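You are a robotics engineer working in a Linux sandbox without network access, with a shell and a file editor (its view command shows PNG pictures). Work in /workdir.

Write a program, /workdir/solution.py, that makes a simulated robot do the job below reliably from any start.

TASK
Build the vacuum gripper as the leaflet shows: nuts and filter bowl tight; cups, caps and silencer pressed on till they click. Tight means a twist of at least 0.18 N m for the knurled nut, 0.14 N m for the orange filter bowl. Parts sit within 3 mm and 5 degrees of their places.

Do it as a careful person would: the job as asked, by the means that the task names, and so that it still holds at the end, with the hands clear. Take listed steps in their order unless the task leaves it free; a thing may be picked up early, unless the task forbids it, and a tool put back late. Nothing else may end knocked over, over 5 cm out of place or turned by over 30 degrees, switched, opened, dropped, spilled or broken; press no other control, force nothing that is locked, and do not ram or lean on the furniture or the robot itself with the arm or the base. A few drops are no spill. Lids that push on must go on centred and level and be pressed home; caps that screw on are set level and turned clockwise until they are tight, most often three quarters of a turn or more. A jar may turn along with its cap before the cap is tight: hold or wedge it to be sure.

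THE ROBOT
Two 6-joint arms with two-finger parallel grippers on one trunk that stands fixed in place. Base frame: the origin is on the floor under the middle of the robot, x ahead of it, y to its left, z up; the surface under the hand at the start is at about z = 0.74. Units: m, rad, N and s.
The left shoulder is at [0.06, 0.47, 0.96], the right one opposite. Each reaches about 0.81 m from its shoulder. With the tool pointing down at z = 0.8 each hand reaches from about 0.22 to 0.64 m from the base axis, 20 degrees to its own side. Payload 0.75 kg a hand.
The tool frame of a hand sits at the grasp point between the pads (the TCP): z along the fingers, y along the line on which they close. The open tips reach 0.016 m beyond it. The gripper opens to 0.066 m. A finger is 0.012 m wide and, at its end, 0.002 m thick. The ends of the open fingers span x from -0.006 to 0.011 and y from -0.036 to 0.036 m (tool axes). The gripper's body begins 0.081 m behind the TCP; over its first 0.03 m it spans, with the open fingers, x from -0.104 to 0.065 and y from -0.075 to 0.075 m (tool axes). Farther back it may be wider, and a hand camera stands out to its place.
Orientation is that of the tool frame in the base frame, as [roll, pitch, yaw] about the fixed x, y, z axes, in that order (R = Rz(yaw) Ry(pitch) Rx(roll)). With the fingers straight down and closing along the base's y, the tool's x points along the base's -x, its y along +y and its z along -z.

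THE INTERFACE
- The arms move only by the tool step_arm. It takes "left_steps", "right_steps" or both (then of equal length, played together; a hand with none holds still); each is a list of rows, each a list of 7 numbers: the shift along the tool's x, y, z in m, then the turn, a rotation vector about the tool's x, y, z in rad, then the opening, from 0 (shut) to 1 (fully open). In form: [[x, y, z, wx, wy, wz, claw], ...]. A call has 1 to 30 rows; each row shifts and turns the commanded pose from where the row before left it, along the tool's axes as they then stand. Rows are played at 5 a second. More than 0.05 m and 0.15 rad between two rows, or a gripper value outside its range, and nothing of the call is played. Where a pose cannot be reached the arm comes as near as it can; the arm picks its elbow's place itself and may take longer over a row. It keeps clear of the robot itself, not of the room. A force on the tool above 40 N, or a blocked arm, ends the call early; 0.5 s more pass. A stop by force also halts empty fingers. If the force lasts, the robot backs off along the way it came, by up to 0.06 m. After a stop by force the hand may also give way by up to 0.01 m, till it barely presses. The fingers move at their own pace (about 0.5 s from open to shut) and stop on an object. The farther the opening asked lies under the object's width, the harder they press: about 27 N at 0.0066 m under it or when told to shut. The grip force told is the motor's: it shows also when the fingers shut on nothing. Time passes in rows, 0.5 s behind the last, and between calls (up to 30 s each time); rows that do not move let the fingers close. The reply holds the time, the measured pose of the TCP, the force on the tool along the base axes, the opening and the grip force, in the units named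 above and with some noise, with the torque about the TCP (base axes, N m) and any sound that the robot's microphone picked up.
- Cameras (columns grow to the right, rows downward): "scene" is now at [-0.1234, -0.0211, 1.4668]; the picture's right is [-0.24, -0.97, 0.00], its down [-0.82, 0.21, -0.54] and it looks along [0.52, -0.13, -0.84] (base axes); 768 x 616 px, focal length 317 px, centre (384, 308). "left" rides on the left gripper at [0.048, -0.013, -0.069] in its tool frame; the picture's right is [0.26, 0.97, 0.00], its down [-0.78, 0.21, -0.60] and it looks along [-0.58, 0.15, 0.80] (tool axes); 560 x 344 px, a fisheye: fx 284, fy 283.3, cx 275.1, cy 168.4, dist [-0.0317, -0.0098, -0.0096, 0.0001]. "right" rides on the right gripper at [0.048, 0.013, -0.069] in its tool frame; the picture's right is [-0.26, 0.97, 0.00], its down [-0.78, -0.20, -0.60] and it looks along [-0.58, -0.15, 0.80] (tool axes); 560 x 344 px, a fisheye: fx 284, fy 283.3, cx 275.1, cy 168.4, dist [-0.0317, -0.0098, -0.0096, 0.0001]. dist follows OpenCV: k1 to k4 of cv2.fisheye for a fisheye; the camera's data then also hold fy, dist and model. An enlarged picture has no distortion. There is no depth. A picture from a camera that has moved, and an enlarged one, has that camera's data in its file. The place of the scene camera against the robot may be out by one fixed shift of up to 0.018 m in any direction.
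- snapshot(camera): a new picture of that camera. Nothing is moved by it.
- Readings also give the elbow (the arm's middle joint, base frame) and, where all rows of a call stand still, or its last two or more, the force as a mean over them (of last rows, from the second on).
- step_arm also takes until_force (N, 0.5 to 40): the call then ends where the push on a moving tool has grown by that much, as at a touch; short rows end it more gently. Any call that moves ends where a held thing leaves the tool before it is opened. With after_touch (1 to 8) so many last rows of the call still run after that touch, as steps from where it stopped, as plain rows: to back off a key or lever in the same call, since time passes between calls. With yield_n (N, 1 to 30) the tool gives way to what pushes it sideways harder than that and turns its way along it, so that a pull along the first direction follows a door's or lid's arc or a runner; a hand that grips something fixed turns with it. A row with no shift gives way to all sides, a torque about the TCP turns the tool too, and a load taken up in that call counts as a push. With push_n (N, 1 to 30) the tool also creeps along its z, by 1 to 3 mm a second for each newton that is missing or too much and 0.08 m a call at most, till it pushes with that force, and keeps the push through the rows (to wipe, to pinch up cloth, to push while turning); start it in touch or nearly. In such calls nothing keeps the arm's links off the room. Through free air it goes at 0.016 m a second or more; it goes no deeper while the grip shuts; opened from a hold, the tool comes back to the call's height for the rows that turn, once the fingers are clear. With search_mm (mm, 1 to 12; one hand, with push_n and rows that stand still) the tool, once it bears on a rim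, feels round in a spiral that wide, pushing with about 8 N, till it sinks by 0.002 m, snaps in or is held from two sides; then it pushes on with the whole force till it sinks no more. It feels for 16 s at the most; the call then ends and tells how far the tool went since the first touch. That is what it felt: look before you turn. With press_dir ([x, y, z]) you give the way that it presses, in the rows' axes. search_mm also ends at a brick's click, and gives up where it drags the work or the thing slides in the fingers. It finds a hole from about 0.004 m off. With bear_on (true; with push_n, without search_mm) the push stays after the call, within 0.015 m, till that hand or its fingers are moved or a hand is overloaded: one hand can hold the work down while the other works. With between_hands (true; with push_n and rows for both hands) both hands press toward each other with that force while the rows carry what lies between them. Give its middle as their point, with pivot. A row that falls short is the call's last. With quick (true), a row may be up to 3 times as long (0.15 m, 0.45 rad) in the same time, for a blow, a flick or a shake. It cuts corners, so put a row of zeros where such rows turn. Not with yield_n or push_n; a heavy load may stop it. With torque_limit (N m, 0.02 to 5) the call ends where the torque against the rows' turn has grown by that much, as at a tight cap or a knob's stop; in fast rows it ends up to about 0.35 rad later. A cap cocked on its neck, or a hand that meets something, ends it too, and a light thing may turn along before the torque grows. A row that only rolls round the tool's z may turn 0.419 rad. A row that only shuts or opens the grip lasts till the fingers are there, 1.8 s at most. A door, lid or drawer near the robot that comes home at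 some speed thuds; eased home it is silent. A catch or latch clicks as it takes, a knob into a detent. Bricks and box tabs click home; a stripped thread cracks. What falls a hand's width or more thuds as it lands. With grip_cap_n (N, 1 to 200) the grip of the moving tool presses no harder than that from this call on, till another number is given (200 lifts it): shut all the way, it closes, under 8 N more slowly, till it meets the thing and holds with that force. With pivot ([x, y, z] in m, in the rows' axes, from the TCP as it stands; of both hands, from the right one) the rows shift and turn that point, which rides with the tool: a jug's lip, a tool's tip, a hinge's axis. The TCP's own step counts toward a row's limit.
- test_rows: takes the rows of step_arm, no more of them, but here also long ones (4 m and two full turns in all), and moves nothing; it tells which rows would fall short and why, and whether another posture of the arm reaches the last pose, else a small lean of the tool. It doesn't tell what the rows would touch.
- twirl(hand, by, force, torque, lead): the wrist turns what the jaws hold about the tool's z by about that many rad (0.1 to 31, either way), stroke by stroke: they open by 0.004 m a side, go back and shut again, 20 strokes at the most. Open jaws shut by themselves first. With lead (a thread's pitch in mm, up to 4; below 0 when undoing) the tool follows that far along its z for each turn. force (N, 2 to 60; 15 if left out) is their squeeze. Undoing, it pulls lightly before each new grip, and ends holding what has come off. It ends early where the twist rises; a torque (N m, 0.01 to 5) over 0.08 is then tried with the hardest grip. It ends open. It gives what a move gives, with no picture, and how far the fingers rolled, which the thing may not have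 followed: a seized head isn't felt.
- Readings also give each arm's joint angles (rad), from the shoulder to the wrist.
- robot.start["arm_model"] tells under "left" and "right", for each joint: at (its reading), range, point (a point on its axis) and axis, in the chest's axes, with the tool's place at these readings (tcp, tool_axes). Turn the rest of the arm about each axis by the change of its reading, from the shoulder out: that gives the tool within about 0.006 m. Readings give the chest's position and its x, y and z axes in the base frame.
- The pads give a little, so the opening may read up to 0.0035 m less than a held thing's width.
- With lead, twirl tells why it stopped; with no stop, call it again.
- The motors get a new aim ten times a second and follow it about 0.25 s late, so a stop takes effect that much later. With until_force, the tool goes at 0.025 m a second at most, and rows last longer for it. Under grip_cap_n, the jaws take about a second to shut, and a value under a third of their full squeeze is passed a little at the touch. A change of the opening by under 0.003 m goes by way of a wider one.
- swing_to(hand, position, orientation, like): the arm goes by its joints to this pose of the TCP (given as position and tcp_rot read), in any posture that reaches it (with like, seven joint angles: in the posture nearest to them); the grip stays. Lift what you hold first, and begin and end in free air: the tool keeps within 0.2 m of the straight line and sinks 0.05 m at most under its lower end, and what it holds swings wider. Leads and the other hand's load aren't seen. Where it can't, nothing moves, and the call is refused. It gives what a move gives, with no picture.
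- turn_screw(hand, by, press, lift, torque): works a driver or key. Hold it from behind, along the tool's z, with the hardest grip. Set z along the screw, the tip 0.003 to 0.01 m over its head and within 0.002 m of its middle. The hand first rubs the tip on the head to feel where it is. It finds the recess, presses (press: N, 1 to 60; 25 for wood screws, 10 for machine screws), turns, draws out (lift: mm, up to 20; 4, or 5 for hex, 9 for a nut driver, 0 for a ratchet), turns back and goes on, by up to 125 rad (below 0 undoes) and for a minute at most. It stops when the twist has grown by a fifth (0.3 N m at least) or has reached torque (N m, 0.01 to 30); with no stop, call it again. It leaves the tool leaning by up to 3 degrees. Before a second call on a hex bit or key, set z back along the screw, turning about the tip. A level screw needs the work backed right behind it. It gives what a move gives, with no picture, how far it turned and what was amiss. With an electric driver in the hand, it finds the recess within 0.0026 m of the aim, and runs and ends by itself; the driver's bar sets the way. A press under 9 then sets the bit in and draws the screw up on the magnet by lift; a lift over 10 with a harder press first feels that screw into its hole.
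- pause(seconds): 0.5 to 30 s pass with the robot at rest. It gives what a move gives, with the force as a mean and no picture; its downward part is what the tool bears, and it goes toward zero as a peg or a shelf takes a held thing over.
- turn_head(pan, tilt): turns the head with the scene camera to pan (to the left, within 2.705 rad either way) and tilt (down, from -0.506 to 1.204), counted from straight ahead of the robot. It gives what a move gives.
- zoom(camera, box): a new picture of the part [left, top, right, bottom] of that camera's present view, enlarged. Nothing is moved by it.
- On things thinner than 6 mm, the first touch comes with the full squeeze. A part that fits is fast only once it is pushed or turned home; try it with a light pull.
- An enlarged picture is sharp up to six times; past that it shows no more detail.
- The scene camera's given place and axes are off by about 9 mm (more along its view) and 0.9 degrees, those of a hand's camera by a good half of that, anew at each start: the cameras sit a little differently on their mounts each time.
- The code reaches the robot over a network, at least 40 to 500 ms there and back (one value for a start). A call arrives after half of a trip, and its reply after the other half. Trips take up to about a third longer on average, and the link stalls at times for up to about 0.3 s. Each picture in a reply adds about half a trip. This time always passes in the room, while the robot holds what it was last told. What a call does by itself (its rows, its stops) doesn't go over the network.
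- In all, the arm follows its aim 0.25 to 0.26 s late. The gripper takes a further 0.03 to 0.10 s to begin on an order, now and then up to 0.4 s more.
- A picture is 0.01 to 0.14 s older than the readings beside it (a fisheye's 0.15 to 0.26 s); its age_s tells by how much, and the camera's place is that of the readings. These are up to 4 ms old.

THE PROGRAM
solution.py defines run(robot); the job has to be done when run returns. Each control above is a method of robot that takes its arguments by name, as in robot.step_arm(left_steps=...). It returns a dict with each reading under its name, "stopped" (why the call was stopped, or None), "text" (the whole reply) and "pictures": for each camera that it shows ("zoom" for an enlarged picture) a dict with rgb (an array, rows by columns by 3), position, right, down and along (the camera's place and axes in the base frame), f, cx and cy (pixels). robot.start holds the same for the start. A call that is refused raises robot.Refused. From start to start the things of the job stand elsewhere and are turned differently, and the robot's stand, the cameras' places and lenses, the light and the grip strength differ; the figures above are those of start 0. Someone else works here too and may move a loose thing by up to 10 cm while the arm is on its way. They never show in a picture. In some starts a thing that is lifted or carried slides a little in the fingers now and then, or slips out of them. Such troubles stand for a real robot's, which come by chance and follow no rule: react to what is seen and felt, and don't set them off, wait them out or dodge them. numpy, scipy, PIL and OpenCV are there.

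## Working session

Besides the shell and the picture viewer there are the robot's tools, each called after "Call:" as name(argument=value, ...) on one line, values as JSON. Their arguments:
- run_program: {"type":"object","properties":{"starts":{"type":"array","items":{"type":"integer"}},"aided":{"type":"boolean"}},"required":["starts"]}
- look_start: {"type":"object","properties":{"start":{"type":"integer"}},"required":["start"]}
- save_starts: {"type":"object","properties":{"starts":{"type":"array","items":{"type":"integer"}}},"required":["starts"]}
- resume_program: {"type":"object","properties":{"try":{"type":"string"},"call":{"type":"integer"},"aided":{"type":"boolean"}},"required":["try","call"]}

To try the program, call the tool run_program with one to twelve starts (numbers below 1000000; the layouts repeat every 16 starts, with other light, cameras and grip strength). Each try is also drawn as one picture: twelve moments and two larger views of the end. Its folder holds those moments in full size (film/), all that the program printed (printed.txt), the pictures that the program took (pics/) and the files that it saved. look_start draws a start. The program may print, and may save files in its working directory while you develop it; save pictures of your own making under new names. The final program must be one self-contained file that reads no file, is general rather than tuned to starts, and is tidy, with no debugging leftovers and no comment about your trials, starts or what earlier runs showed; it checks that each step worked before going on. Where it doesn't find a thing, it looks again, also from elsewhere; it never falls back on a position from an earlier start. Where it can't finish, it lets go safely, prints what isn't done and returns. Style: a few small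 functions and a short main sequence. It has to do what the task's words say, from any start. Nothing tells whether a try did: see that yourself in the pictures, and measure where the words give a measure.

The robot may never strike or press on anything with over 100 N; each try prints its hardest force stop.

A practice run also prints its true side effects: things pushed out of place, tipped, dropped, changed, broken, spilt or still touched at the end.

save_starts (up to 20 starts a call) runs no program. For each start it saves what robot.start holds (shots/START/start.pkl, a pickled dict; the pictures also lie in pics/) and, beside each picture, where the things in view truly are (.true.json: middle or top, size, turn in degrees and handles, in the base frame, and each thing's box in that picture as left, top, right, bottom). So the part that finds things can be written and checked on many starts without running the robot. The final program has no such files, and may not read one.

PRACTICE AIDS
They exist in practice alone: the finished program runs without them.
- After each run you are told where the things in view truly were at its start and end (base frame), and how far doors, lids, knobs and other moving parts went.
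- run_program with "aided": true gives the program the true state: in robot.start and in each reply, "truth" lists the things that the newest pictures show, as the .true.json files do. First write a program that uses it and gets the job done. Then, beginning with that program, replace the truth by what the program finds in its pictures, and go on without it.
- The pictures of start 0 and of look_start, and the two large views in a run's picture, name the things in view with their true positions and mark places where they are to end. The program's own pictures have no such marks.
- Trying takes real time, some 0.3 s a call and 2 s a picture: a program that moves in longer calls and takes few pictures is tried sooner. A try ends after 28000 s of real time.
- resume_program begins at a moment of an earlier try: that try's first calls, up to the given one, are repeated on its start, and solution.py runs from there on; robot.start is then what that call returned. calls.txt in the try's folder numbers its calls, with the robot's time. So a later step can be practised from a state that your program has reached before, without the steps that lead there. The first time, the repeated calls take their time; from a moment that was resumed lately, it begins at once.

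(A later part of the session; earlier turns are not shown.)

View /tmp/m0.png

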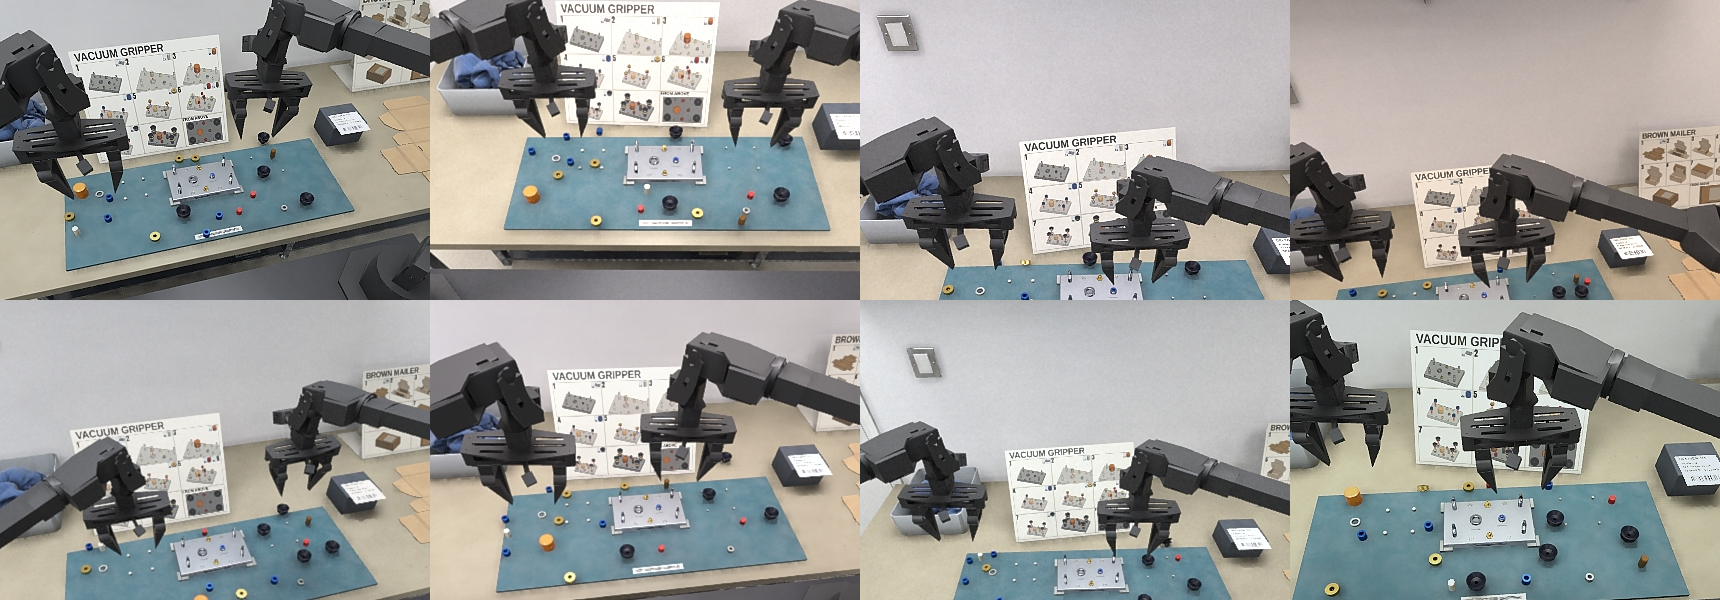

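View /tmp/m1.png

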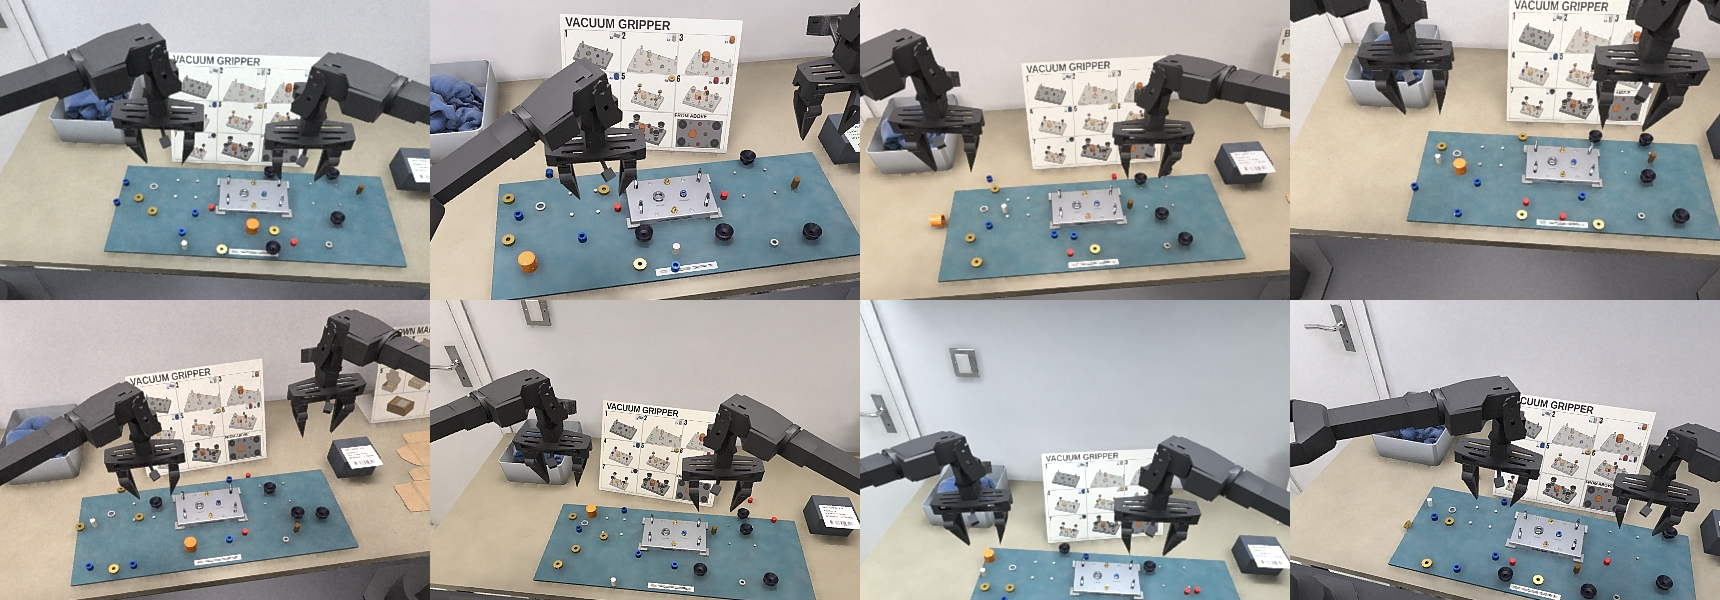

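```bash
cd /workdir; cat > /tmp/m.py <<'EOF'
import pickle, numpy as np, cv2, json
for s in range(16):
    T={}
    for c in ('scene','left','right'):
        for t in json.load(open(f'shots/{s}/pics/000_{c}.true.json'))['things']:
            T[(t['name'],tuple(t['centre']))]=t
    print(s, len(T))
    for t in T.values():
        if t['tilt']!=0 or t['foot_top_z'][0]<0.747 or 'silenc' in t['name']: print('   ',{k:v for k,v in t.items() if k!='box'})
EOF
python3 /tmp/m.py; python3 -c "
import importlib.util as u
for m in ['mujoco','torch','sklearn','matplotlib','numba','skimage']: print(m, u.find_spec(m) is not None)"; which gcc g++
```

```text
0 16
    {'name': 'suction cup', 'centre': [0.674, -0.411, 0.753], 'size': [0.04, 0.04, 0.026], 'yaw': 8.0, 'tilt': 0, 'foot_top_z': [0.74, 0.766]}
1 16
    {'name': 'blue spacer', 'centre': [0.67, 0.168, 0.749], 'size': [0.019, 0.019, 0.016], 'yaw': 90.0, 'tilt': 90, 'foot_top_z': [0.738, 0.761]}
2 16
    {'name': 'blue spacer', 'centre': [0.61, 0.198, 0.748], 'size': [0.019, 0.019, 0.016], 'yaw': -40.0, 'tilt': 0, 'foot_top_z': [0.74, 0.756]}
    {'name': 'knurled nut', 'centre': [0.605, 0.124, 0.751], 'size': [0.027, 0.027, 0.012], 'yaw': 166.0, 'tilt': 43, 'foot_top_z': [0.736, 0.766]}
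3 16
4 16
5 16
    {'name': 'blue spacer', 'centre': [0.611, 0.164, 0.748], 'size': [0.019, 0.019, 0.016], 'yaw': -49.0, 'tilt': 0, 'foot_top_z': [0.74, 0.756]}
    {'name': 'suction cup', 'centre': [0.69, -0.409, 0.753], 'size': [0.04, 0.04, 0.026], 'yaw': 71.0, 'tilt': 0, 'foot_top_z': [0.74, 0.766]}
6 16
    {'name': 'suction cup', 'centre': [0.616, -0.338, 0.754], 'size': [0.04, 0.04, 0.026], 'yaw': 115.0, 'tilt': 54, 'foot_top_z': [0.724, 0.784]}
7 16
    {'name': 'knurled nut', 'centre': [0.557, 0.132, 0.75], 'size': [0.027, 0.027, 0.012], 'yaw': -3.0, 'tilt': 37, 'foot_top_z': [0.737, 0.764]}
    {'name': 'red blanking cap', 'centre': [0.559, -0.029, 0.748], 'size': [0.016, 0.016, 0.016], 'yaw': -158.0, 'tilt': 0, 'foot_top_z': [0.74, 0.756]}
8 16
9 16
    {'name': 'blue spacer', 'centre': [0.617, 0.108, 0.749], 'size': [0.019, 0.019, 0.016], 'yaw': 87.0, 'tilt': 90, 'foot_top_z': [0.736, 0.763]}
10 16
    {'name': 'blue spacer', 'centre': [0.641, 0.224, 0.748], 'size': [0.019, 0.019, 0.016], 'yaw': -62.0, 'tilt': 0, 'foot_top_z': [0.74, 0.756]}
    {'name': 'suction cup', 'centre': [0.616, -0.336, 0.753], 'size': [0.04, 0.04, 0.026], 'yaw': -10.0, 'tilt': 0, 'foot_top_z': [0.74, 0.766]}
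    {'name': 'red blanking cap', 'centre': [0.614, -0.172, 0.748], 'size': [0.016, 0.016, 0.016], 'yaw': 90.0, 'tilt': 90, 'foot_top_z': [0.738, 0.757]}
    {'name': 'orange filter bowl', 'centre': [0.474, 0.358, 0.757], 'size': [0.035, 0.035, 0.033], 'yaw': -3.0, 'tilt': 90, 'foot_top_z': [0.735, 0.778]}
11 16
12 16
    {'name': 'knurled nut', 'centre': [0.61, 0.203, 0.748], 'size': [0.027, 0.027, 0.012], 'yaw': -107.0, 'tilt': 16, 'foot_top_z': [0.738, 0.759]}
    {'name': 'bronze silencer', 'centre': [0.356, -0.307, 0.766], 'size': [0.016, 0.016, 0.036], 'yaw': -54.0, 'tilt': 0, 'foot_top_z': [0.748, 0.784]}
13 16
    {'name': 'red blanking cap', 'centre': [0.685, -0.283, 0.748], 'size': [0.016, 0.016, 0.016], 'yaw': -76.0, 'tilt': 0, 'foot_top_z': [0.74, 0.756]}
14 16
15 16
    {'name': 'knurled nut', 'centre': [0.419, 0.436, 0.751], 'size': [0.027, 0.027, 0.012], 'yaw': 110.0, 'tilt': 44, 'foot_top_z': [0.735, 0.767]}
    {'name': 'orange filter bowl', 'centre': [0.682, 0.314, 0.756], 'size': [0.035, 0.035, 0.033], 'yaw': 113.0, 'tilt': 0, 'foot_top_z': [0.74, 0.773]}
mujoco True
torch False
sklearn False
matplotlib False
numba False
skimage Falsewhich: no gcc in (/usr/local/sbin:/usr/local/bin:/usr/sbin:/usr/bin:/sbin:/bin)
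which: no g++ in (/usr/local/sbin:/usr/local/bin:/usr/sbin:/usr/bin:/sbin:/bin)
```

```bash
cd /workdir; cat > solution.py <<'EOF'
import numpy as np, time, os, sys, pickle
from scipy.spatial.transform import Rotation as Rot
def show(r,h,tag):
    print(tag, 't',r['clock'], r[h+'_position'], r[h+'_tcp_rot'], r[h+'_contact_force'], r[h+'_joint angles'], r['stopped'], list(r.get('pictures',{})), round(time.time()-T0,1))
def Rtool(az,tilt):
    return (Rot.from_euler('z',az)*Rot.from_euler('y',-tilt)*Rot.from_euler('xyz',[np.pi,0,np.pi]))
def run(robot):
    global T0; T0=time.time()
    print(os.getcwd(), os.listdir('.'), sys.version, [m for m in dir(robot) if not m.startswith('_')])
    h='right'
    r=robot.step_arm(right_steps=[[0,0,0,0,0,0,1]]); print(r['text']); show(r,h,'zero')
    print(type(r['pictures']), {k:(type(v),list(v)) for k,v in r['pictures'].items()})
    for i in range(3):
        r=robot.step_arm(right_steps=[[0,0,0,0,0,0,1]]); show(r,h,'zero')
    R=Rtool(0.6,0.3)
    r=robot.swing_to(hand=h,position=[0.50,-0.18,0.90],orientation=list(R.as_euler('xyz'))); print(r['text']); show(r,h,'swing'); print(R.as_euler('xyz'))
    for i in range(2):
        r=robot.step_arm(right_steps=[[0,0,0,0,0,0,1]]); show(r,h,'zero')
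    for ax in range(3):
        for sg in (1,-1):
            for i in range(6):
                row=[0,0,0,0,0,0,1]; row[ax]=0.001*sg
                r=robot.step_arm(right_steps=[row]); show(r,h,f'ax{ax} {sg}')
    r=robot.snapshot(camera='right'); show(r,h,'snap'); print(r['text'])
    r=robot.zoom(camera='right',box=[140,20,420,250]); show(r,h,'zoom'); print(r['text']); print({k:v for k,v in r['pictures']['zoom'].items() if k!='rgb'}, r['pictures']['zoom']['rgb'].shape)
    r=robot.test_rows(right_steps=[[0.3,0,0,0,0,0,1]]); print(r['text'])
EOF
```

```text
(no output)
```

Call:
run_program(starts=[0])

```text
start 0: the program crashed; ended at 47 s after 44 calls; force stops 0; side effects: none; picture: runs/003_start0/film.png
truly, at the start (base frame, m): blue spacer middle [0.397, -0.184, 0.756], turned -95.0 degrees; blue spacer middle [0.534, 0.103, 0.756], turned 100.0 degrees; blue spacer middle [0.348, -0.136, 0.756], turned -96.0 degrees; blue spacer middle [0.462, 0.113, 0.756], turned 91.0 degrees; filter cartridge middle [0.435, 0.196, 0.761], turned 49.0 degrees; knurled nut middle [0.644, -0.121, 0.754], turned 6.0 degrees; suction cup middle [0.518, -0.355, 0.761], turned -37.0 degrees; knurled nut middle [0.635, -0.171, 0.754], turned -111.0 degrees; suction cup middle [0.387, -0.438, 0.761], turned 79.0 degrees; knurled nut middle [0.493, 0.214, 0.754], turned -129.0 degrees; suction cup middle [0.426, -0.091, 0.761], turned 129.0 degrees; knurled nut middle [0.371, -0.002, 0.754], turned -64.0 degrees; suction cup middle [0.674, -0.411, 0.753], turned 8.0 degrees; red blanking cap middle [0.448, -0.3, 0.756], turned 100.0 degrees; red blanking cap middle [0.399, -0.243, 0.756], turned 146.0 degrees; orange filter bowl middle [0.574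, 0.178, 0.764], turned -97.0 degrees
truly, at the end (base frame, m): blue spacer middle [0.397, -0.184, 0.756], turned -95.0 degrees; blue spacer middle [0.534, 0.103, 0.756], turned 100.0 degrees; blue spacer middle [0.348, -0.136, 0.756], turned -96.0 degrees; blue spacer middle [0.462, 0.113, 0.756], turned 91.0 degrees; filter cartridge middle [0.435, 0.196, 0.761], turned 49.0 degrees; knurled nut middle [0.644, -0.121, 0.754], turned 6.0 degrees; suction cup middle [0.518, -0.355, 0.761], turned -37.0 degrees; knurled nut middle [0.635, -0.171, 0.754], turned -111.0 degrees; suction cup middle [0.387, -0.438, 0.761], turned 79.0 degrees; knurled nut middle [0.493, 0.214, 0.754], turned -129.0 degrees; suction cup middle [0.426, -0.091, 0.761], turned 129.0 degrees; knurled nut middle [0.371, -0.002, 0.754], turned -64.0 degrees; suction cup middle [0.674, -0.411, 0.753], turned 8.0 degrees; red blanking cap middle [0.448, -0.3, 0.756], turned 100.0 degrees; red blanking cap middle [0.399, -0.243, 0.756], turned 146.0 degrees; orange filter bowl middle [0.574, 0.178, 0.764], turned -97.0 degrees
181, 0.892] [-3.136, 0.279, -2.537] [-6.5, -4.1, 0.2] [0.585, 0.48, 0.0, 1.484, 0.0, 0.899, -0.019] None [] 19.8
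ax2 1 t 34.6 [0.497, -0.1815, 0.8922] [-3.136, 0.279, -2.537] [-5.3, -2.4, 0.2] [0.583, 0.48, 0.0, 1.484, 0.0, 0.899, -0.021] None [] 20.4
ax2 1 t 35.7 [0.4972, -0.1814, 0.8922] [-3.136, 0.281, -2.538] [-1.2, -0.5, 3.3] [0.583, 0.48, 0.0, 1.484, 0.0, 0.899, -0.021] None [] 21.0
ax2 1 t 36.8 [0.4975, -0.1813, 0.8921] [-3.136, 0.283, -2.54] [-1.7, -0.6, 3.1] [0.583, 0.48, 0.0, 1.484, 0.0, 0.895, -0.021] None [] 21.5
ax2 1 t 37.9 [0.4978, -0.1815, 0.8916] [-3.136, 0.283, -2.54] [-1.6, -1.1, 3.2] [0.583, 0.48, 0.0, 1.484, 0.002, 0.895, -0.021] None [] 22.1
ax2 1 t 38.9 [0.4978, -0.1814, 0.8906] [-3.136, 0.283, -2.54] [-2.4, -1.2, 3.0] [0.583, 0.483, 0.0, 1.484, 0.002, 0.894, -0.021] None [] 23.0
ax2 1 t 40.0 [0.4978, -0.1814, 0.8901] [-3.136, 0.283, -2.54] [-3.6, -1.3, 2.6] [0.583, 0.483, 0.0, 1.484, 0.002, 0.892, -0.021] None [] 23.5
ax2 -1 t 41.0 [0.4979, -0.1814, 0.8895] [-3.136, 0.283, -2.54] [-1.8, -0.9, 2.8] [0.583, 0.485, 0.0, 1.484, 0.002, 0.892, -0.021] None [] 24.0
ax2 -1 t 42.1 [0.4979, -0.1814, 0.8893] [-3.136, 0.283, -2.54] [-1.1, -0.1, 0.9] [0.583, 0.485, 0.0, 1.484, 0.002, 0.892, -0.021] None [] 24.6
ax2 -1 t 43.1 [0.4979, -0.1814, 0.8892] [-3.136, 0.281, -2.54] [-1.7, -0.4, 1.5] [0.583, 0.485, 0.0, 1.484, 0.002, 0.892, -0.021] None [] 25.3
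ax2 -1 t 44.1 [0.4978, -0.1815, 0.8891] [-3.136, 0.281, -2.54] [-0.6, -1.0, 1.3] [0.583, 0.485, 0.0, 1.484, 0.002, 0.892, -0.021] None [] 26.2
ax2 -1 t 45.2 [0.4975, -0.1817, 0.8891] [-3.136, 0.278, -2.539] [-1.6, -0.9, -1.5] [0.583, 0.485, 0.0, 1.484, 0.002, 0.895, -0.021] None [] 26.7
ax2 -1 t 46.3 [0.4975, -0.1817, 0.8891] [-3.136, 0.278, -2.539] [-1.2, -1.3, -0.5] [0.583, 0.485, 0.0, 1.484, 0.002, 0.895, -0.021] None [] 27.3
Traceback (most recent call last):
  File "solution.py", line 24, in run
    r=robot.snapshot(camera='right'); show(r,h,'snap'); print(r['text'])
                                      ~~~~^^^^^^^^^^^^
  File "solution.py", line 4, in show
    print(tag, 't',r['clock'], r[h+'_position'], r[h+'_tcp_rot'], r[h+'_contact_force'], r[h+'_joint angles'], r['stopped'], list(r.get('pictures',{})), round(time.time()-T0,1))
                   ~^^^^^^^^^
KeyError: 'clock'
```

```bash
cd /workdir; d=$(ls -d runs/* | tail -1); cat $d/printed.txt; ls $d/pics | wc -l
```

```text
/workdir/runs/003_start0 ['.link', 'solution.py', 'printed.txt', 'pics'] 3.13.15 (main, Aug  5 2026, 12:25:43) [GCC 15.3.0] ['Refused', 'start']
clock: 0.9
left_position: [0.2797, 0.0704, 1.0619]
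left_tcp_rot: [3.129, -0.009, 3.138]
left_contact_force: [4.6, -7.4, 5.7]
left_mean force: [4.28, -7.92, 5.09]
left_ft_torque: [0.25, 0.19, 0.0]
left_gripper_width: 0.066
left_finger_force: 0.1
left_joint angles: [1.068, 0.361, 0.0, 1.068, 0.002, 1.726, 1.063]
left_elbow: [0.138, 0.3279, 1.22]
right_position: [0.3742, -0.252, 1.0459]
right_tcp_rot: [-3.133, -0.012, -3.14]
right_contact_force: [1.4, 1.4, 0.9]
right_mean force: [1.7, 1.34, 1.75]
right_ft_torque: [-0.15, 0.08, -0.01]
right_gripper_width: 0.066
right_finger_force: 0.0
right_joint angles: [0.606, 0.087, 0.0, 1.51, 0.0, 1.56, 0.602]
right_elbow: [0.1301, -0.421, 1.2542]
right joints allow a turn about the tool's z of: [2.443, -3.665]
chest position: [-0.0001, -0.0001, 0.9601]
chest axes: [[1.0, 0.0, 0.0], [0.0, 1.0, 0.0], [0.0, 0.0, 1.0]]
head pan, tilt: [-0.246, 1.0]
zero t 0.9 [0.3742, -0.252, 1.0459] [-3.133, -0.012, -3.14] [1.4, 1.4, 0.9] [0.606, 0.087, 0.0, 1.51, 0.0, 1.56, 0.602] None [] 0.6
<class 'dict'> {}
zero t 1.9 [0.3742, -0.252, 1.0458] [-3.133, -0.012, -3.14] [0.5, 1.4, 1.6] [0.606, 0.087, 0.0, 1.51, 0.002, 1.56, 0.602] None [] 1.2
zero t 3.0 [0.3742, -0.252, 1.0458] [-3.133, -0.012, -3.14] [0.8, 1.4, 0.9] [0.606, 0.087, 0.0, 1.51, 0.002, 1.56, 0.602] None [] 1.8
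zero t 4.1 [0.3742, -0.252, 1.0458] [-3.133, -0.012, -3.14] [1.4, 1.9, 0.8] [0.606, 0.087, 0.0, 1.51, 0.002, 1.56, 0.602] None [] 2.6
clock: 5.9
left_position: [0.2796, 0.0706, 1.0616]
left_tcp_rot: [3.129, -0.009, 3.138]
left_contact_force: [3.0, -5.0, 3.7]
left_ft_torque: [0.18, 0.13, -0.01]
left_gripper_width: 0.066
left_finger_force: 0.0
left_joint angles: [1.068, 0.361, 0.0, 1.07, 0.002, 1.726, 1.063]
left_elbow: [0.138, 0.3279, 1.22]
right_position: [0.494, -0.1828, 0.8913]
right_tcp_rot: [3.141, 0.271, -2.543]
right_contact_force: [-10.1, -6.8, 0.3]
right_ft_torque: [-0.05, 0.21, 0.0]
right_gripper_width: 0.066
right_finger_force: 0.0
right_joint angles: [0.583, 0.476, 0.0, 1.491, 0.003, 0.904, -0.017]
right_elbow: [0.2189, -0.3648, 1.199]
chest position: [-0.0001, -0.0001, 0.9601]
chest axes: [[1.0, 0.0, 0.0], [0.0, 1.0, 0.0], [0.0, 0.0, 1.0]]
head pan, tilt: [-0.246, 1.0]
swing t 5.9 [0.494, -0.1828, 0.8913] [3.141, 0.271, -2.543] [-10.1, -6.8, 0.3] [0.583, 0.476, 0.0, 1.491, 0.003, 0.904, -0.017] None [] 3.8
[-3.14159265  0.3        -2.54159265]
zero t 6.9 [0.4945, -0.1826, 0.8912] [-3.14, 0.272, -2.543] [-10.1, -6.7, 1.4] [0.583, 0.476, 0.0, 1.491, 0.003, 0.904, -0.017] None [] 4.8
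zero t 8.0 [0.4946, -0.1823, 0.8917] [-3.14, 0.274, -2.543] [-9.5, -5.9, 0.8] [0.583, 0.476, 0.0, 1.489, 0.003, 0.902, -0.017] None [] 5.5
ax0 1 t 9.0 [0.4954, -0.182, 0.8917] [-3.14, 0.278, -2.543] [-3.0, -1.6, 2.5] [0.583, 0.476, 0.0, 1.489, 0.003, 0.901, -0.017] None [] 6.0
ax0 1 t 10.1 [0.4956, -0.1819, 0.8916] [-3.14, 0.278, -2.543] [0.9, 1.6, 2.4] [0.583, 0.476, 0.0, 1.489, 0.003, 0.899, -0.017] None [] 6.5
ax0 1 t 11.2 [0.4955, -0.1818, 0.8911] [-3.14, 0.279, -2.543] [6.0, 4.3, 2.8] [0.583, 0.476, 0.0, 1.491, 0.003, 0.895, -0.017] None [] 7.0
ax0 1 t 12.3 [0.4944, -0.1825, 0.8894] [-3.14, 0.276, -2.541] [7.0, 4.5, 2.0] [0.583, 0.476, 0.0, 1.496, 0.003, 0.894, -0.019] None [] 7.7
ax0 1 t 13.4 [0.493, -0.1836, 0.8874] [-3.14, 0.272, -2.541] [7.9, 5.6, 1.3] [0.583, 0.476, 0.0, 1.504, 0.003, 0.89, -0.019] None [] 8.3
ax0 1 t 14.5 [0.4924, -0.1842, 0.886] [-3.14, 0.271, -2.541] [9.0, 6.3, 0.0] [0.583, 0.476, 0.0, 1.51, 0.003, 0.885, -0.019] None [] 8.9
ax0 -1 t 15.6 [0.4923, -0.1843, 0.886] [-3.14, 0.271, -2.541] [3.6, 2.7, -0.1] [0.583, 0.476, 0.0, 1.51, 0.003, 0.885, -0.019] None [] 9.3
ax0 -1 t 16.6 [0.4924, -0.1843, 0.8861] [-3.14, 0.272, -2.541] [-2.4, -1.6, -2.0] [0.583, 0.476, 0.0, 1.51, 0.003, 0.885, -0.019] None [] 9.9
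ax0 -1 t 17.7 [0.4923, -0.1844, 0.8862] [-3.14, 0.271, -2.541] [-6.5, -4.5, -2.9] [0.583, 0.476, 0.0, 1.51, 0.003, 0.887, -0.019] None [] 10.7
ax0 -1 t 18.7 [0.4926, -0.1837, 0.887] [-3.14, 0.271, -2.541] [-6.7, -5.0, -2.4] [0.583, 0.476, 0.0, 1.506, 0.003, 0.89, -0.019] None [] 11.3
ax0 -1 t 19.9 [0.4942, -0.1831, 0.8888] [-3.14, 0.274, -2.541] [-8.1, -6.3, -0.4] [0.583, 0.476, 0.0, 1.499, 0.003, 0.892, -0.019] None [] 11.8
ax0 -1 t 20.9 [0.4954, -0.182, 0.8915] [-3.14, 0.278, -2.541] [-11.3, -7.1, -0.2] [0.583, 0.476, 0.0, 1.491, 0.003, 0.897, -0.019] None [] 12.3
ax1 1 t 21.9 [0.4955, -0.1819, 0.8916] [-3.14, 0.278, -2.541] [-10.8, -6.6, 0.5] [0.583, 0.476, 0.0, 1.489, 0.003, 0.899, -0.019] None [] 12.8
ax1 1 t 23.0 [0.4957, -0.1818, 0.8917] [-3.14, 0.279, -2.541] [-6.7, -4.9, 0.3] [0.583, 0.476, 0.0, 1.489, 0.003, 0.899, -0.019] None [] 13.5
ax1 1 t 24.1 [0.4957, -0.1816, 0.8916] [-3.14, 0.279, -2.543] [-8.6, -5.6, 0.1] [0.585, 0.478, 0.0, 1.489, 0.002, 0.899, -0.016] None [] 14.1
ax1 1 t 25.1 [0.495, -0.1798, 0.8915] [-3.14, 0.279, -2.543] [-6.4, -4.0, 0.5] [0.588, 0.478, 0.0, 1.487, 0.002, 0.899, -0.012] None [] 14.7
ax1 1 t 26.2 [0.4943, -0.1788, 0.8918] [-3.14, 0.279, -2.543] [-5.4, -3.6, 0.5] [0.592, 0.478, 0.0, 1.487, 0.0, 0.899, -0.009] None [] 15.2
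ax1 1 t 27.2 [0.4938, -0.1782, 0.8917] [-3.14, 0.279, -2.543] [-9.2, -6.3, -0.3] [0.592, 0.478, 0.0, 1.487, 0.0, 0.899, -0.005] None [] 15.8
ax1 -1 t 28.3 [0.4939, -0.178, 0.8918] [-3.14, 0.279, -2.543] [-10.1, -6.4, -0.1] [0.593, 0.478, 0.0, 1.485, 0.0, 0.899, -0.005] None [] 16.6
ax1 -1 t 29.4 [0.494, -0.1779, 0.8919] [-3.14, 0.279, -2.543] [-8.8, -5.4, -0.6] [0.593, 0.478, 0.0, 1.485, 0.0, 0.899, -0.007] None [] 17.3
ax1 -1 t 30.4 [0.4941, -0.1779, 0.8919] [-3.138, 0.279, -2.541] [-5.8, -3.4, 0.2] [0.593, 0.478, 0.0, 1.485, 0.0, 0.899, -0.009] None [] 17.9
ax1 -1 t 31.4 [0.495, -0.1792, 0.8919] [-3.138, 0.279, -2.539] [-6.0, -3.6, 0.5] [0.59, 0.48, 0.0, 1.484, 0.0, 0.899, -0.012] None [] 18.4
ax1 -1 t 32.5 [0.4964, -0.1808, 0.892] [-3.136, 0.279, -2.539] [-5.5, -3.8, 0.3] [0.585, 0.48, 0.0, 1.484, 0.0, 0.899, -0.017] None [] 19.0
ax1 -1 t 33.6 [0.4966, -0.181, 0.892] [-3.136, 0.279, -2.537] [-6.5, -4.1, 0.2] [0.585, 0.48, 0.0, 1.484, 0.0, 0.899, -0.019] None [] 19.8
ax2 1 t 34.6 [0.497, -0.1815, 0.8922] [-3.136, 0.279, -2.537] [-5.3, -2.4, 0.2] [0.583, 0.48, 0.0, 1.484, 0.0, 0.899, -0.021] None [] 20.4
ax2 1 t 35.7 [0.4972, -0.1814, 0.8922] [-3.136, 0.281, -2.538] [-1.2, -0.5, 3.3] [0.583, 0.48, 0.0, 1.484, 0.0, 0.899, -0.021] None [] 21.0
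ax2 1 t 36.8 [0.4975, -0.1813, 0.8921] [-3.136, 0.283, -2.54] [-1.7, -0.6, 3.1] [0.583, 0.48, 0.0, 1.484, 0.0, 0.895, -0.021] None [] 21.5
ax2 1 t 37.9 [0.4978, -0.1815, 0.8916] [-3.136, 0.283, -2.54] [-1.6, -1.1, 3.2] [0.583, 0.48, 0.0, 1.484, 0.002, 0.895, -0.021] None [] 22.1
ax2 1 t 38.9 [0.4978, -0.1814, 0.8906] [-3.136, 0.283, -2.54] [-2.4, -1.2, 3.0] [0.583, 0.483, 0.0, 1.484, 0.002, 0.894, -0.021] None [] 23.0
ax2 1 t 40.0 [0.4978, -0.1814, 0.8901] [-3.136, 0.283, -2.54] [-3.6, -1.3, 2.6] [0.583, 0.483, 0.0, 1.484, 0.002, 0.892, -0.021] None [] 23.5
ax2 -1 t 41.0 [0.4979, -0.1814, 0.8895] [-3.136, 0.283, -2.54] [-1.8, -0.9, 2.8] [0.583, 0.485, 0.0, 1.484, 0.002, 0.892, -0.021] None [] 24.0
ax2 -1 t 42.1 [0.4979, -0.1814, 0.8893] [-3.136, 0.283, -2.54] [-1.1, -0.1, 0.9] [0.583, 0.485, 0.0, 1.484, 0.002, 0.892, -0.021] None [] 24.6
ax2 -1 t 43.1 [0.4979, -0.1814, 0.8892] [-3.136, 0.281, -2.54] [-1.7, -0.4, 1.5] [0.583, 0.485, 0.0, 1.484, 0.002, 0.892, -0.021] None [] 25.3
ax2 -1 t 44.1 [0.4978, -0.1815, 0.8891] [-3.136, 0.281, -2.54] [-0.6, -1.0, 1.3] [0.583, 0.485, 0.0, 1.484, 0.002, 0.892, -0.021] None [] 26.2
ax2 -1 t 45.2 [0.4975, -0.1817, 0.8891] [-3.136, 0.278, -2.539] [-1.6, -0.9, -1.5] [0.583, 0.485, 0.0, 1.484, 0.002, 0.895, -0.021] None [] 26.7
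ax2 -1 t 46.3 [0.4975, -0.1817, 0.8891] [-3.136, 0.278, -2.539] [-1.2, -1.3, -0.5] [0.583, 0.485, 0.0, 1.484, 0.002, 0.895, -0.021] None [] 27.3
Traceback (most recent call last):
  File "solution.py", line 24, in run
    r=robot.snapshot(camera='right'); show(r,h,'snap'); print(r['text'])
                                      ~~~~^^^^^^^^^^^^
  File "solution.py", line 4, in show
    print(tag, 't',r['clock'], r[h+'_position'], r[h+'_tcp_rot'], r[h+'_contact_force'], r[h+'_joint angles'], r['stopped'], list(r.get('pictures',{})), round(time.time()-T0,1))
                   ~^^^^^^^^^
KeyError: 'clock'
8
```

```bash
cd /workdir; cat runs/002_start0/pics/006_zoom.json; echo; mkdir -p dev; cat > solution.py <<'EOF'
import numpy as np, time, os, sys, pickle
from scipy.spatial.transform import Rotation as Rot
def Rtool(az,tilt,roll=0):
    return (Rot.from_euler('z',az)*Rot.from_euler('y',-tilt)*Rot.from_euler('xyz',[np.pi,0,np.pi])*Rot.from_euler('z',roll))
def run(robot):
    L=open('log.txt','w'); D=[]
    h='right'
    for p,az,tilt,roll in [([0.47,-0.20,0.88],0.6,0.0,0),([0.50,-0.18,0.86],0.6,0.3,0),([0.53,-0.15,0.85],0.6,0.55,0),([0.50,-0.18,0.86],0.6,0.3,2.6),([0.48,-0.20,0.86],0.6,0.1,1.57),([0.48,-0.20,0.86],0.6,0.1,-1.57)]:
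        R=Rtool(az,tilt,roll)
        try: r=robot.swing_to(hand=h,position=p,orientation=list(R.as_euler('xyz')))
        except robot.Refused as e:
            print(e,file=L); continue
        r=robot.pause(seconds=0.6)
        t=time.time(); a=robot.snapshot(camera='right'); t1=time.time()
        b=robot.zoom(camera='right',box=[135,0,415,172]); t2=time.time()
        c=robot.zoom(camera='scene',box=[300,130,450,280])
        print(r[h+'_position'],r[h+'_tcp_rot'],r[h+'_joint angles'],t1-t,t2-t1,time.time()-t2,file=L)
        D.append((r,a,b,c))
    print(a['text'],b['text'],list(b),file=L)
    print({k:v for k,v in b['pictures']['zoom'].items() if k!='rgb'}, b['pictures']['zoom']['rgb'].shape,file=L)
    r=robot.test_rows(right_steps=[[0.3,0,0,0,0,0,1]]); print(r,file=L)
    pickle.dump(D,open('D.pkl','wb'))
EOF
```

```text
{"position": [-0.1234, -0.0211, 1.4668], "right": [-0.2445, -0.9697, 0.0], "down": [-0.8162, 0.2058, -0.5399], "along": [0.5235, -0.132, -0.8417], "f": 2436.7, "cx": 453.1, "cy": 811.0, "age_s": 0.048}
```

Call:
run_program(starts=[0])

```text
start 0: the program ran to its end; ended at 31 s after 31 calls; force stops 0; side effects: none; picture: runs/004_start0/film.png
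truly, at the start (base frame, m): blue spacer middle [0.397, -0.184, 0.756], turned -95.0 degrees; blue spacer middle [0.534, 0.103, 0.756], turned 100.0 degrees; blue spacer middle [0.348, -0.136, 0.756], turned -96.0 degrees; blue spacer middle [0.462, 0.113, 0.756], turned 91.0 degrees; filter cartridge middle [0.435, 0.196, 0.761], turned 49.0 degrees; knurled nut middle [0.644, -0.121, 0.754], turned 6.0 degrees; suction cup middle [0.518, -0.355, 0.761], turned -37.0 degrees; knurled nut middle [0.635, -0.171, 0.754], turned -111.0 degrees; suction cup middle [0.387, -0.438, 0.761], turned 79.0 degrees; knurled nut middle [0.493, 0.214, 0.754], turned -129.0 degrees; suction cup middle [0.426, -0.091, 0.761], turned 129.0 degrees; knurled nut middle [0.371, -0.002, 0.754], turned -64.0 degrees; suction cup middle [0.674, -0.411, 0.753], turned 8.0 degrees; red blanking cap middle [0.448, -0.3, 0.756], turned 100.0 degrees; red blanking cap middle [0.399, -0.243, 0.756], turned 146.0 degrees; orange filter bowl middle [0.574, 0.178, 0.764], turned -97.0 degrees
truly, at the end (base frame, m): blue spacer middle [0.397, -0.184, 0.756], turned -95.0 degrees; blue spacer middle [0.534, 0.103, 0.756], turned 100.0 degrees; blue spacer middle [0.348, -0.136, 0.756], turned -96.0 degrees; blue spacer middle [0.462, 0.113, 0.756], turned 91.0 degrees; filter cartridge middle [0.435, 0.196, 0.761], turned 49.0 degrees; knurled nut middle [0.644, -0.121, 0.754], turned 6.0 degrees; suction cup middle [0.518, -0.355, 0.761], turned -37.0 degrees; knurled nut middle [0.635, -0.171, 0.754], turned -111.0 degrees; suction cup middle [0.387, -0.438, 0.761], turned 79.0 degrees; knurled nut middle [0.493, 0.214, 0.754], turned -129.0 degrees; suction cup middle [0.426, -0.091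, 0.761], turned 129.0 degrees; knurled nut middle [0.371, -0.002, 0.754], turned -64.0 degrees; suction cup middle [0.674, -0.411, 0.753], turned 8.0 degrees; red blanking cap middle [0.448, -0.3, 0.756], turned 100.0 degrees; red blanking cap middle [0.399, -0.243, 0.756], turned 146.0 degrees; orange filter bowl middle [0.574, 0.178, 0.764], turned -97.0 degrees
```

```bash
cd /workdir; d=$(ls -d runs/* | tail -1); cat $d/log.txt; cat > /tmp/m.py <<EOF
import pickle,cv2,numpy as np
D=pickle.load(open('$d/D.pkl','rb'))
rows=[]
for r,a,b,c in D:
    ims=[a['pictures']['right']['rgb'],b['pictures']['zoom']['rgb'],c['pictures']['zoom']['rgb']]
    rows.append(np.hstack([cv2.resize(i,(int(i.shape[1]*344/i.shape[0]),344),interpolation=cv2.INTER_AREA) for i in ims]))
cv2.imwrite('/tmp/a.png',np.vstack(rows[:3])[...,::-1]);cv2.imwrite('/tmp/b.png',np.vstack(rows[3:])[...,::-1])
EOF
python3 /tmp/m.py
```

```text
[0.4643, -0.2014, 0.8731] [-3.139, -0.023, -2.545] [0.588, 0.564, 0.0, 1.379, -0.003, 1.223, -0.009] 1.3649075031280518 1.2547619342803955 0.829089879989624
[0.4956, -0.1812, 0.8431] [3.141, 0.258, -2.538] [0.583, 0.56, 0.0, 1.52, 0.009, 0.805, -0.026] 0.9321842193603516 1.0675129890441895 0.9314768314361572
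[0.5288, -0.1522, 0.8456] [-3.138, 0.534, -2.538] [0.595, 0.572, 0.0, 1.571, 0.002, 0.464, -0.009] 1.3555865287780762 0.9770190715789795 0.8858439922332764
[0.4928, -0.1836, 0.8391] [3.009, -0.22, 1.155] [0.583, 0.557, 0.0, 1.543, 0.009, 0.785, 2.576] 1.166818618774414 0.9210159778594971 1.0609843730926514
[0.4744, -0.2016, 0.8503] [3.061, 0.0, 2.169] [0.574, 0.557, 0.0, 1.477, 0.003, 1.028, 1.543] 0.9614260196685791 1.1599979400634766 0.8877272605895996
[0.4765, -0.2014, 0.8526] [-3.06, 0.002, -0.972] [0.571, 0.559, 0.0, 1.466, 0.003, 1.035, -1.6] 1.328838586807251 1.041405200958252 0.9196884632110596
taken 1.52 times; it has an f, cx and cy of its own ['stopped', 'text', '1.52 times; it has an f, cx and cy of its own', 'pictures']
{'position': array([ 0.4886, -0.2508,  0.9201]), 'right': array([-0.9398, -0.3325, -0.0784]), 'down': array([-0.3085,  0.7275,  0.6129]), 'along': array([-0.1468,  0.6002, -0.7863]), 'f': 432.0, 'cx': 280.0, 'cy': 445.6, 'age_s': 0.209} (560, 560, 3)
{'stopped': None, 'text': 'every row is in reach', 'every row is in reach': '', 'pictures': {}}
```

View /tmp/a.png

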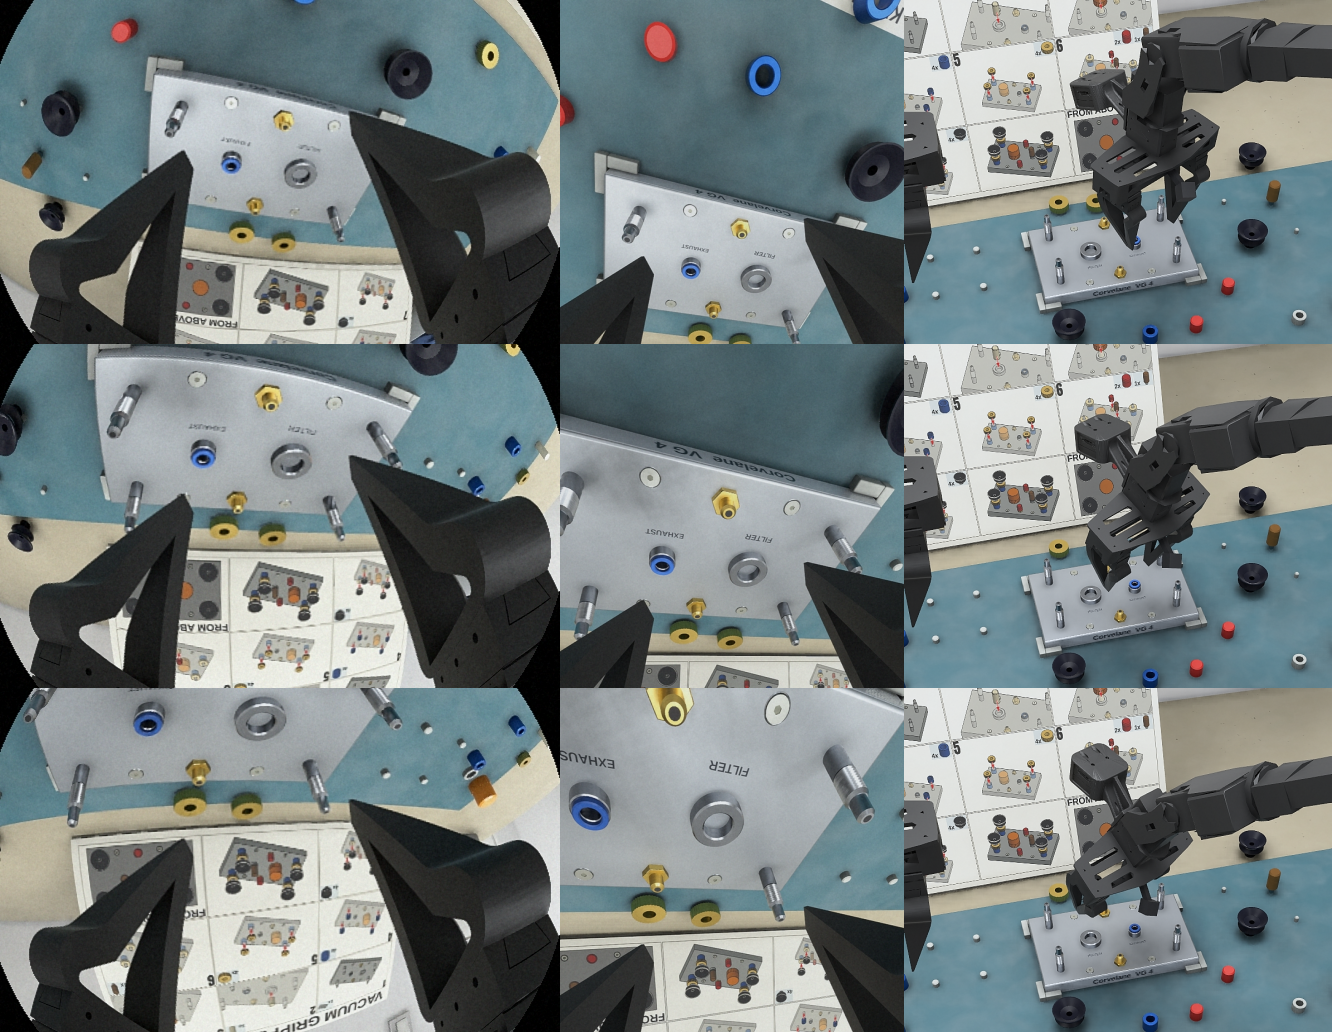

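View /tmp/b.png

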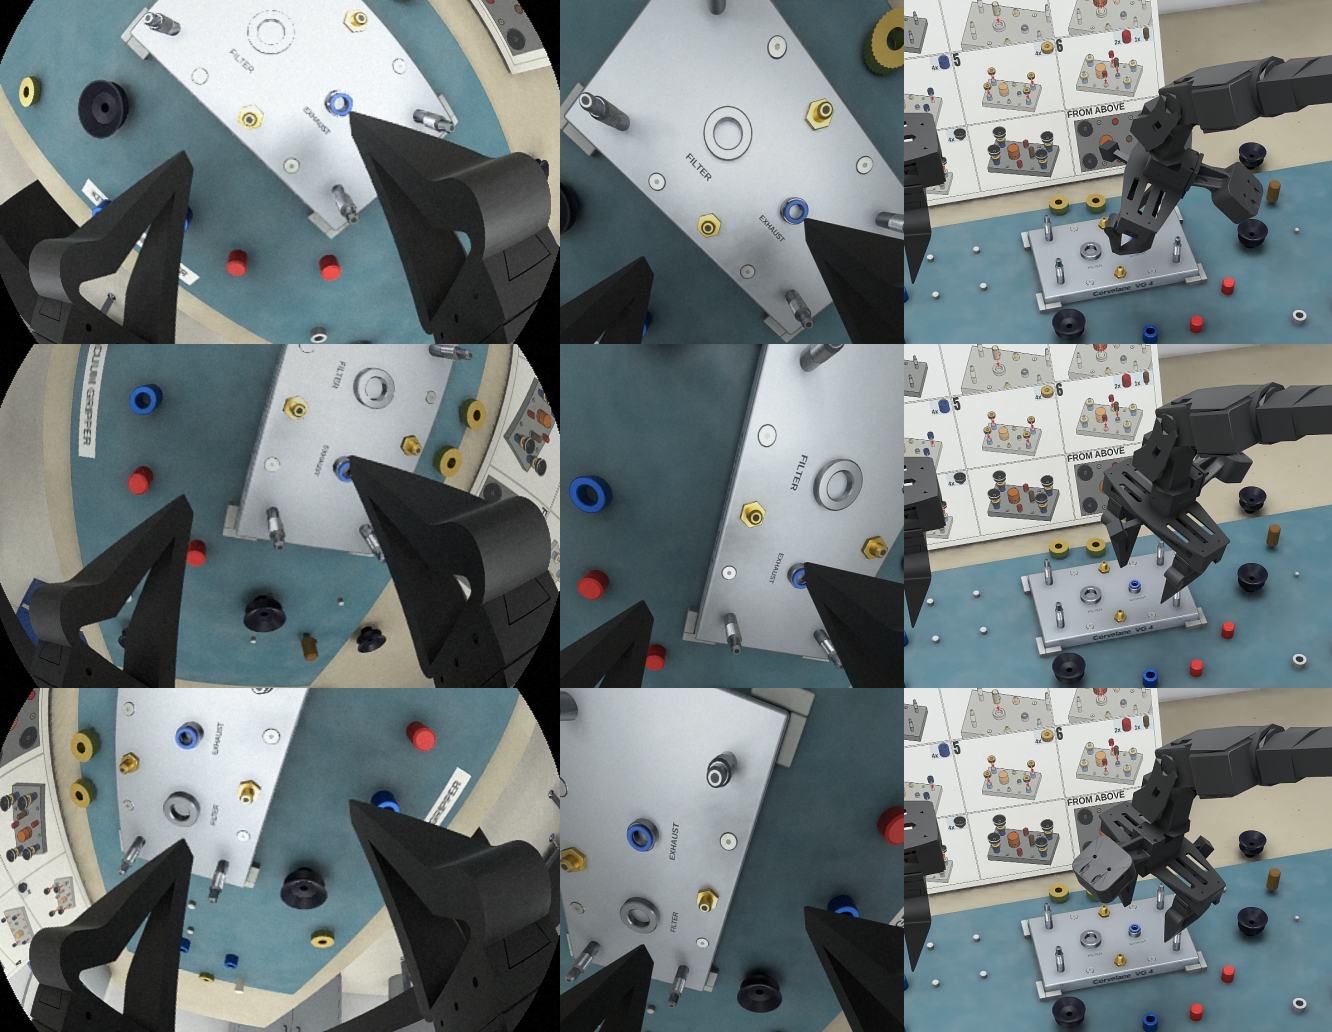

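```bash
cd /workdir; cat > /tmp/m.py <<'EOF'
import json,numpy as np
from scipy.optimize import least_squares
from scipy.spatial.transform import Rotation as Rot
c=json.load(open('runs/002_start0/pics/006_zoom.json'))
C=np.array(c['position']);M=np.array([c['right'],c['down'],c['along']])
def bp(u,v,z):
    d=M.T@np.array([(u-c['cx'])/c['f'],(v-c['cy'])/c['f'],1]); return C+d*(z-C[2])/d[2]
z=0.764
K=np.array([bp(*p,z) for p in [(84,218),(572,136),(655,347),(141,440)]]); o=K.mean(0); print(K,o)
ex=(K[1]+K[2]-K[0]-K[3]); ex/=np.linalg.norm(ex); ey=np.cross([0,0,1],ex); print(ex)
def loc(p): return np.round(1000*np.array([(p-o)@ex,(p-o)@ey,p[2]-z]),1)
print([loc(k) for k in K])
for n,pts,h in [('base',[(153,245),(526,180),(580,317),(191,389)],0),('tip',[(144,166),(529,101),(585,240),(184,311)],.044),('screw',[(236,209),(433,176),(497,350),(290,389)],0.001),('nip',[(337,174),(391,338)],0.014),('boss',[(292,276)],0.008),('exh',[(440,247)],0.01)]:
    print(n,[loc(bp(*p,z+h)) for p in pts])
EOF
python3 /tmp/m.py
cat > /tmp/m.py <<'EOF'
import pickle, numpy as np, cv2, json
for s in range(16):
    d=pickle.load(open(f'shots/{s}/start.pkl','rb')); c=d['pictures']['scene']
    C=np.array(c['position']);M=np.array([c['right'],c['down'],c['along']])
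    xs=np.arange(0.80,0.2,-0.002); ys=np.arange(0.55,-0.6,-0.002)
    X,Y=np.meshgrid(xs,ys,indexing='ij'); P=np.dstack([X,Y,0*X+0.764])-C; Q=P@M.T
    im=cv2.remap(c['rgb'],(Q[...,0]/Q[...,2]*c['f']+c['cx']).astype('f4'),(Q[...,1]/Q[...,2]*c['f']+c['cy']).astype('f4'),cv2.INTER_CUBIC)
    for sy in (0.47,-0.47):
        for r in (0.6,0.7): cv2.circle(im,(int((0.55-sy)/0.002),int((0.8-0.06)/0.002)),int(r/0.002),(255,0,0) if r==0.6 else (255,255,0),1)
    cv2.putText(im,str(s),(5,25),0,0.8,(255,0,255),2)
    globals().setdefault('I',[]).append(im)
cv2.imwrite('/tmp/a.png',np.vstack([np.hstack(I[i*3:i*3+3]) for i in range(3)])[...,::-1])
I+=[I[0]*0]*2
cv2.imwrite('/tmp/b.png',np.vstack([np.hstack(I[9+i*3:9+i*3+3]) for i in range(3)])[...,::-1])
EOF
python3 /tmp/m.py
```

```text
[[ 0.62774233 -0.05592614  0.764     ]
 [ 0.62562937 -0.26106621  0.764     ]
 [ 0.50309056 -0.26034972  0.764     ]
 [ 0.5049922  -0.0573107   0.764     ]] [ 0.56536362 -0.15866319  0.764     ]
[-0.0098349  -0.99995164  0.        ]
[array([-103.3,   61.4,    0. ]), array([101.8,  61.3,   0. ]), array([102.3, -61.3,  -0. ]), array([-100.8,  -61.4,    0. ])]
base [array([-78.7,  39.7,   0. ]), array([76.6, 40.5,  0. ]), array([ 78., -39.,  -0.]), array([-77.7, -40.3,   0. ])]
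tip [array([-78.1,  36.9,  44. ]), array([75.9, 37.5, 44. ]), array([ 77.2, -41.8,  44. ]), array([-76.6, -42.4,  44. ])]
screw [array([-42.5,  50.9,   1. ]), array([39.8, 50.7,  1. ]), array([ 41.7, -49.2,   1. ]), array([-40.7, -50.2,   1. ])]
nip [array([-0.8, 47.2, 14. ]), array([  0.5, -45.5,  14. ])]
boss [array([-28.9,   1.6,   8. ])]
exh [array([31. ,  1.4, 10. ])]
```

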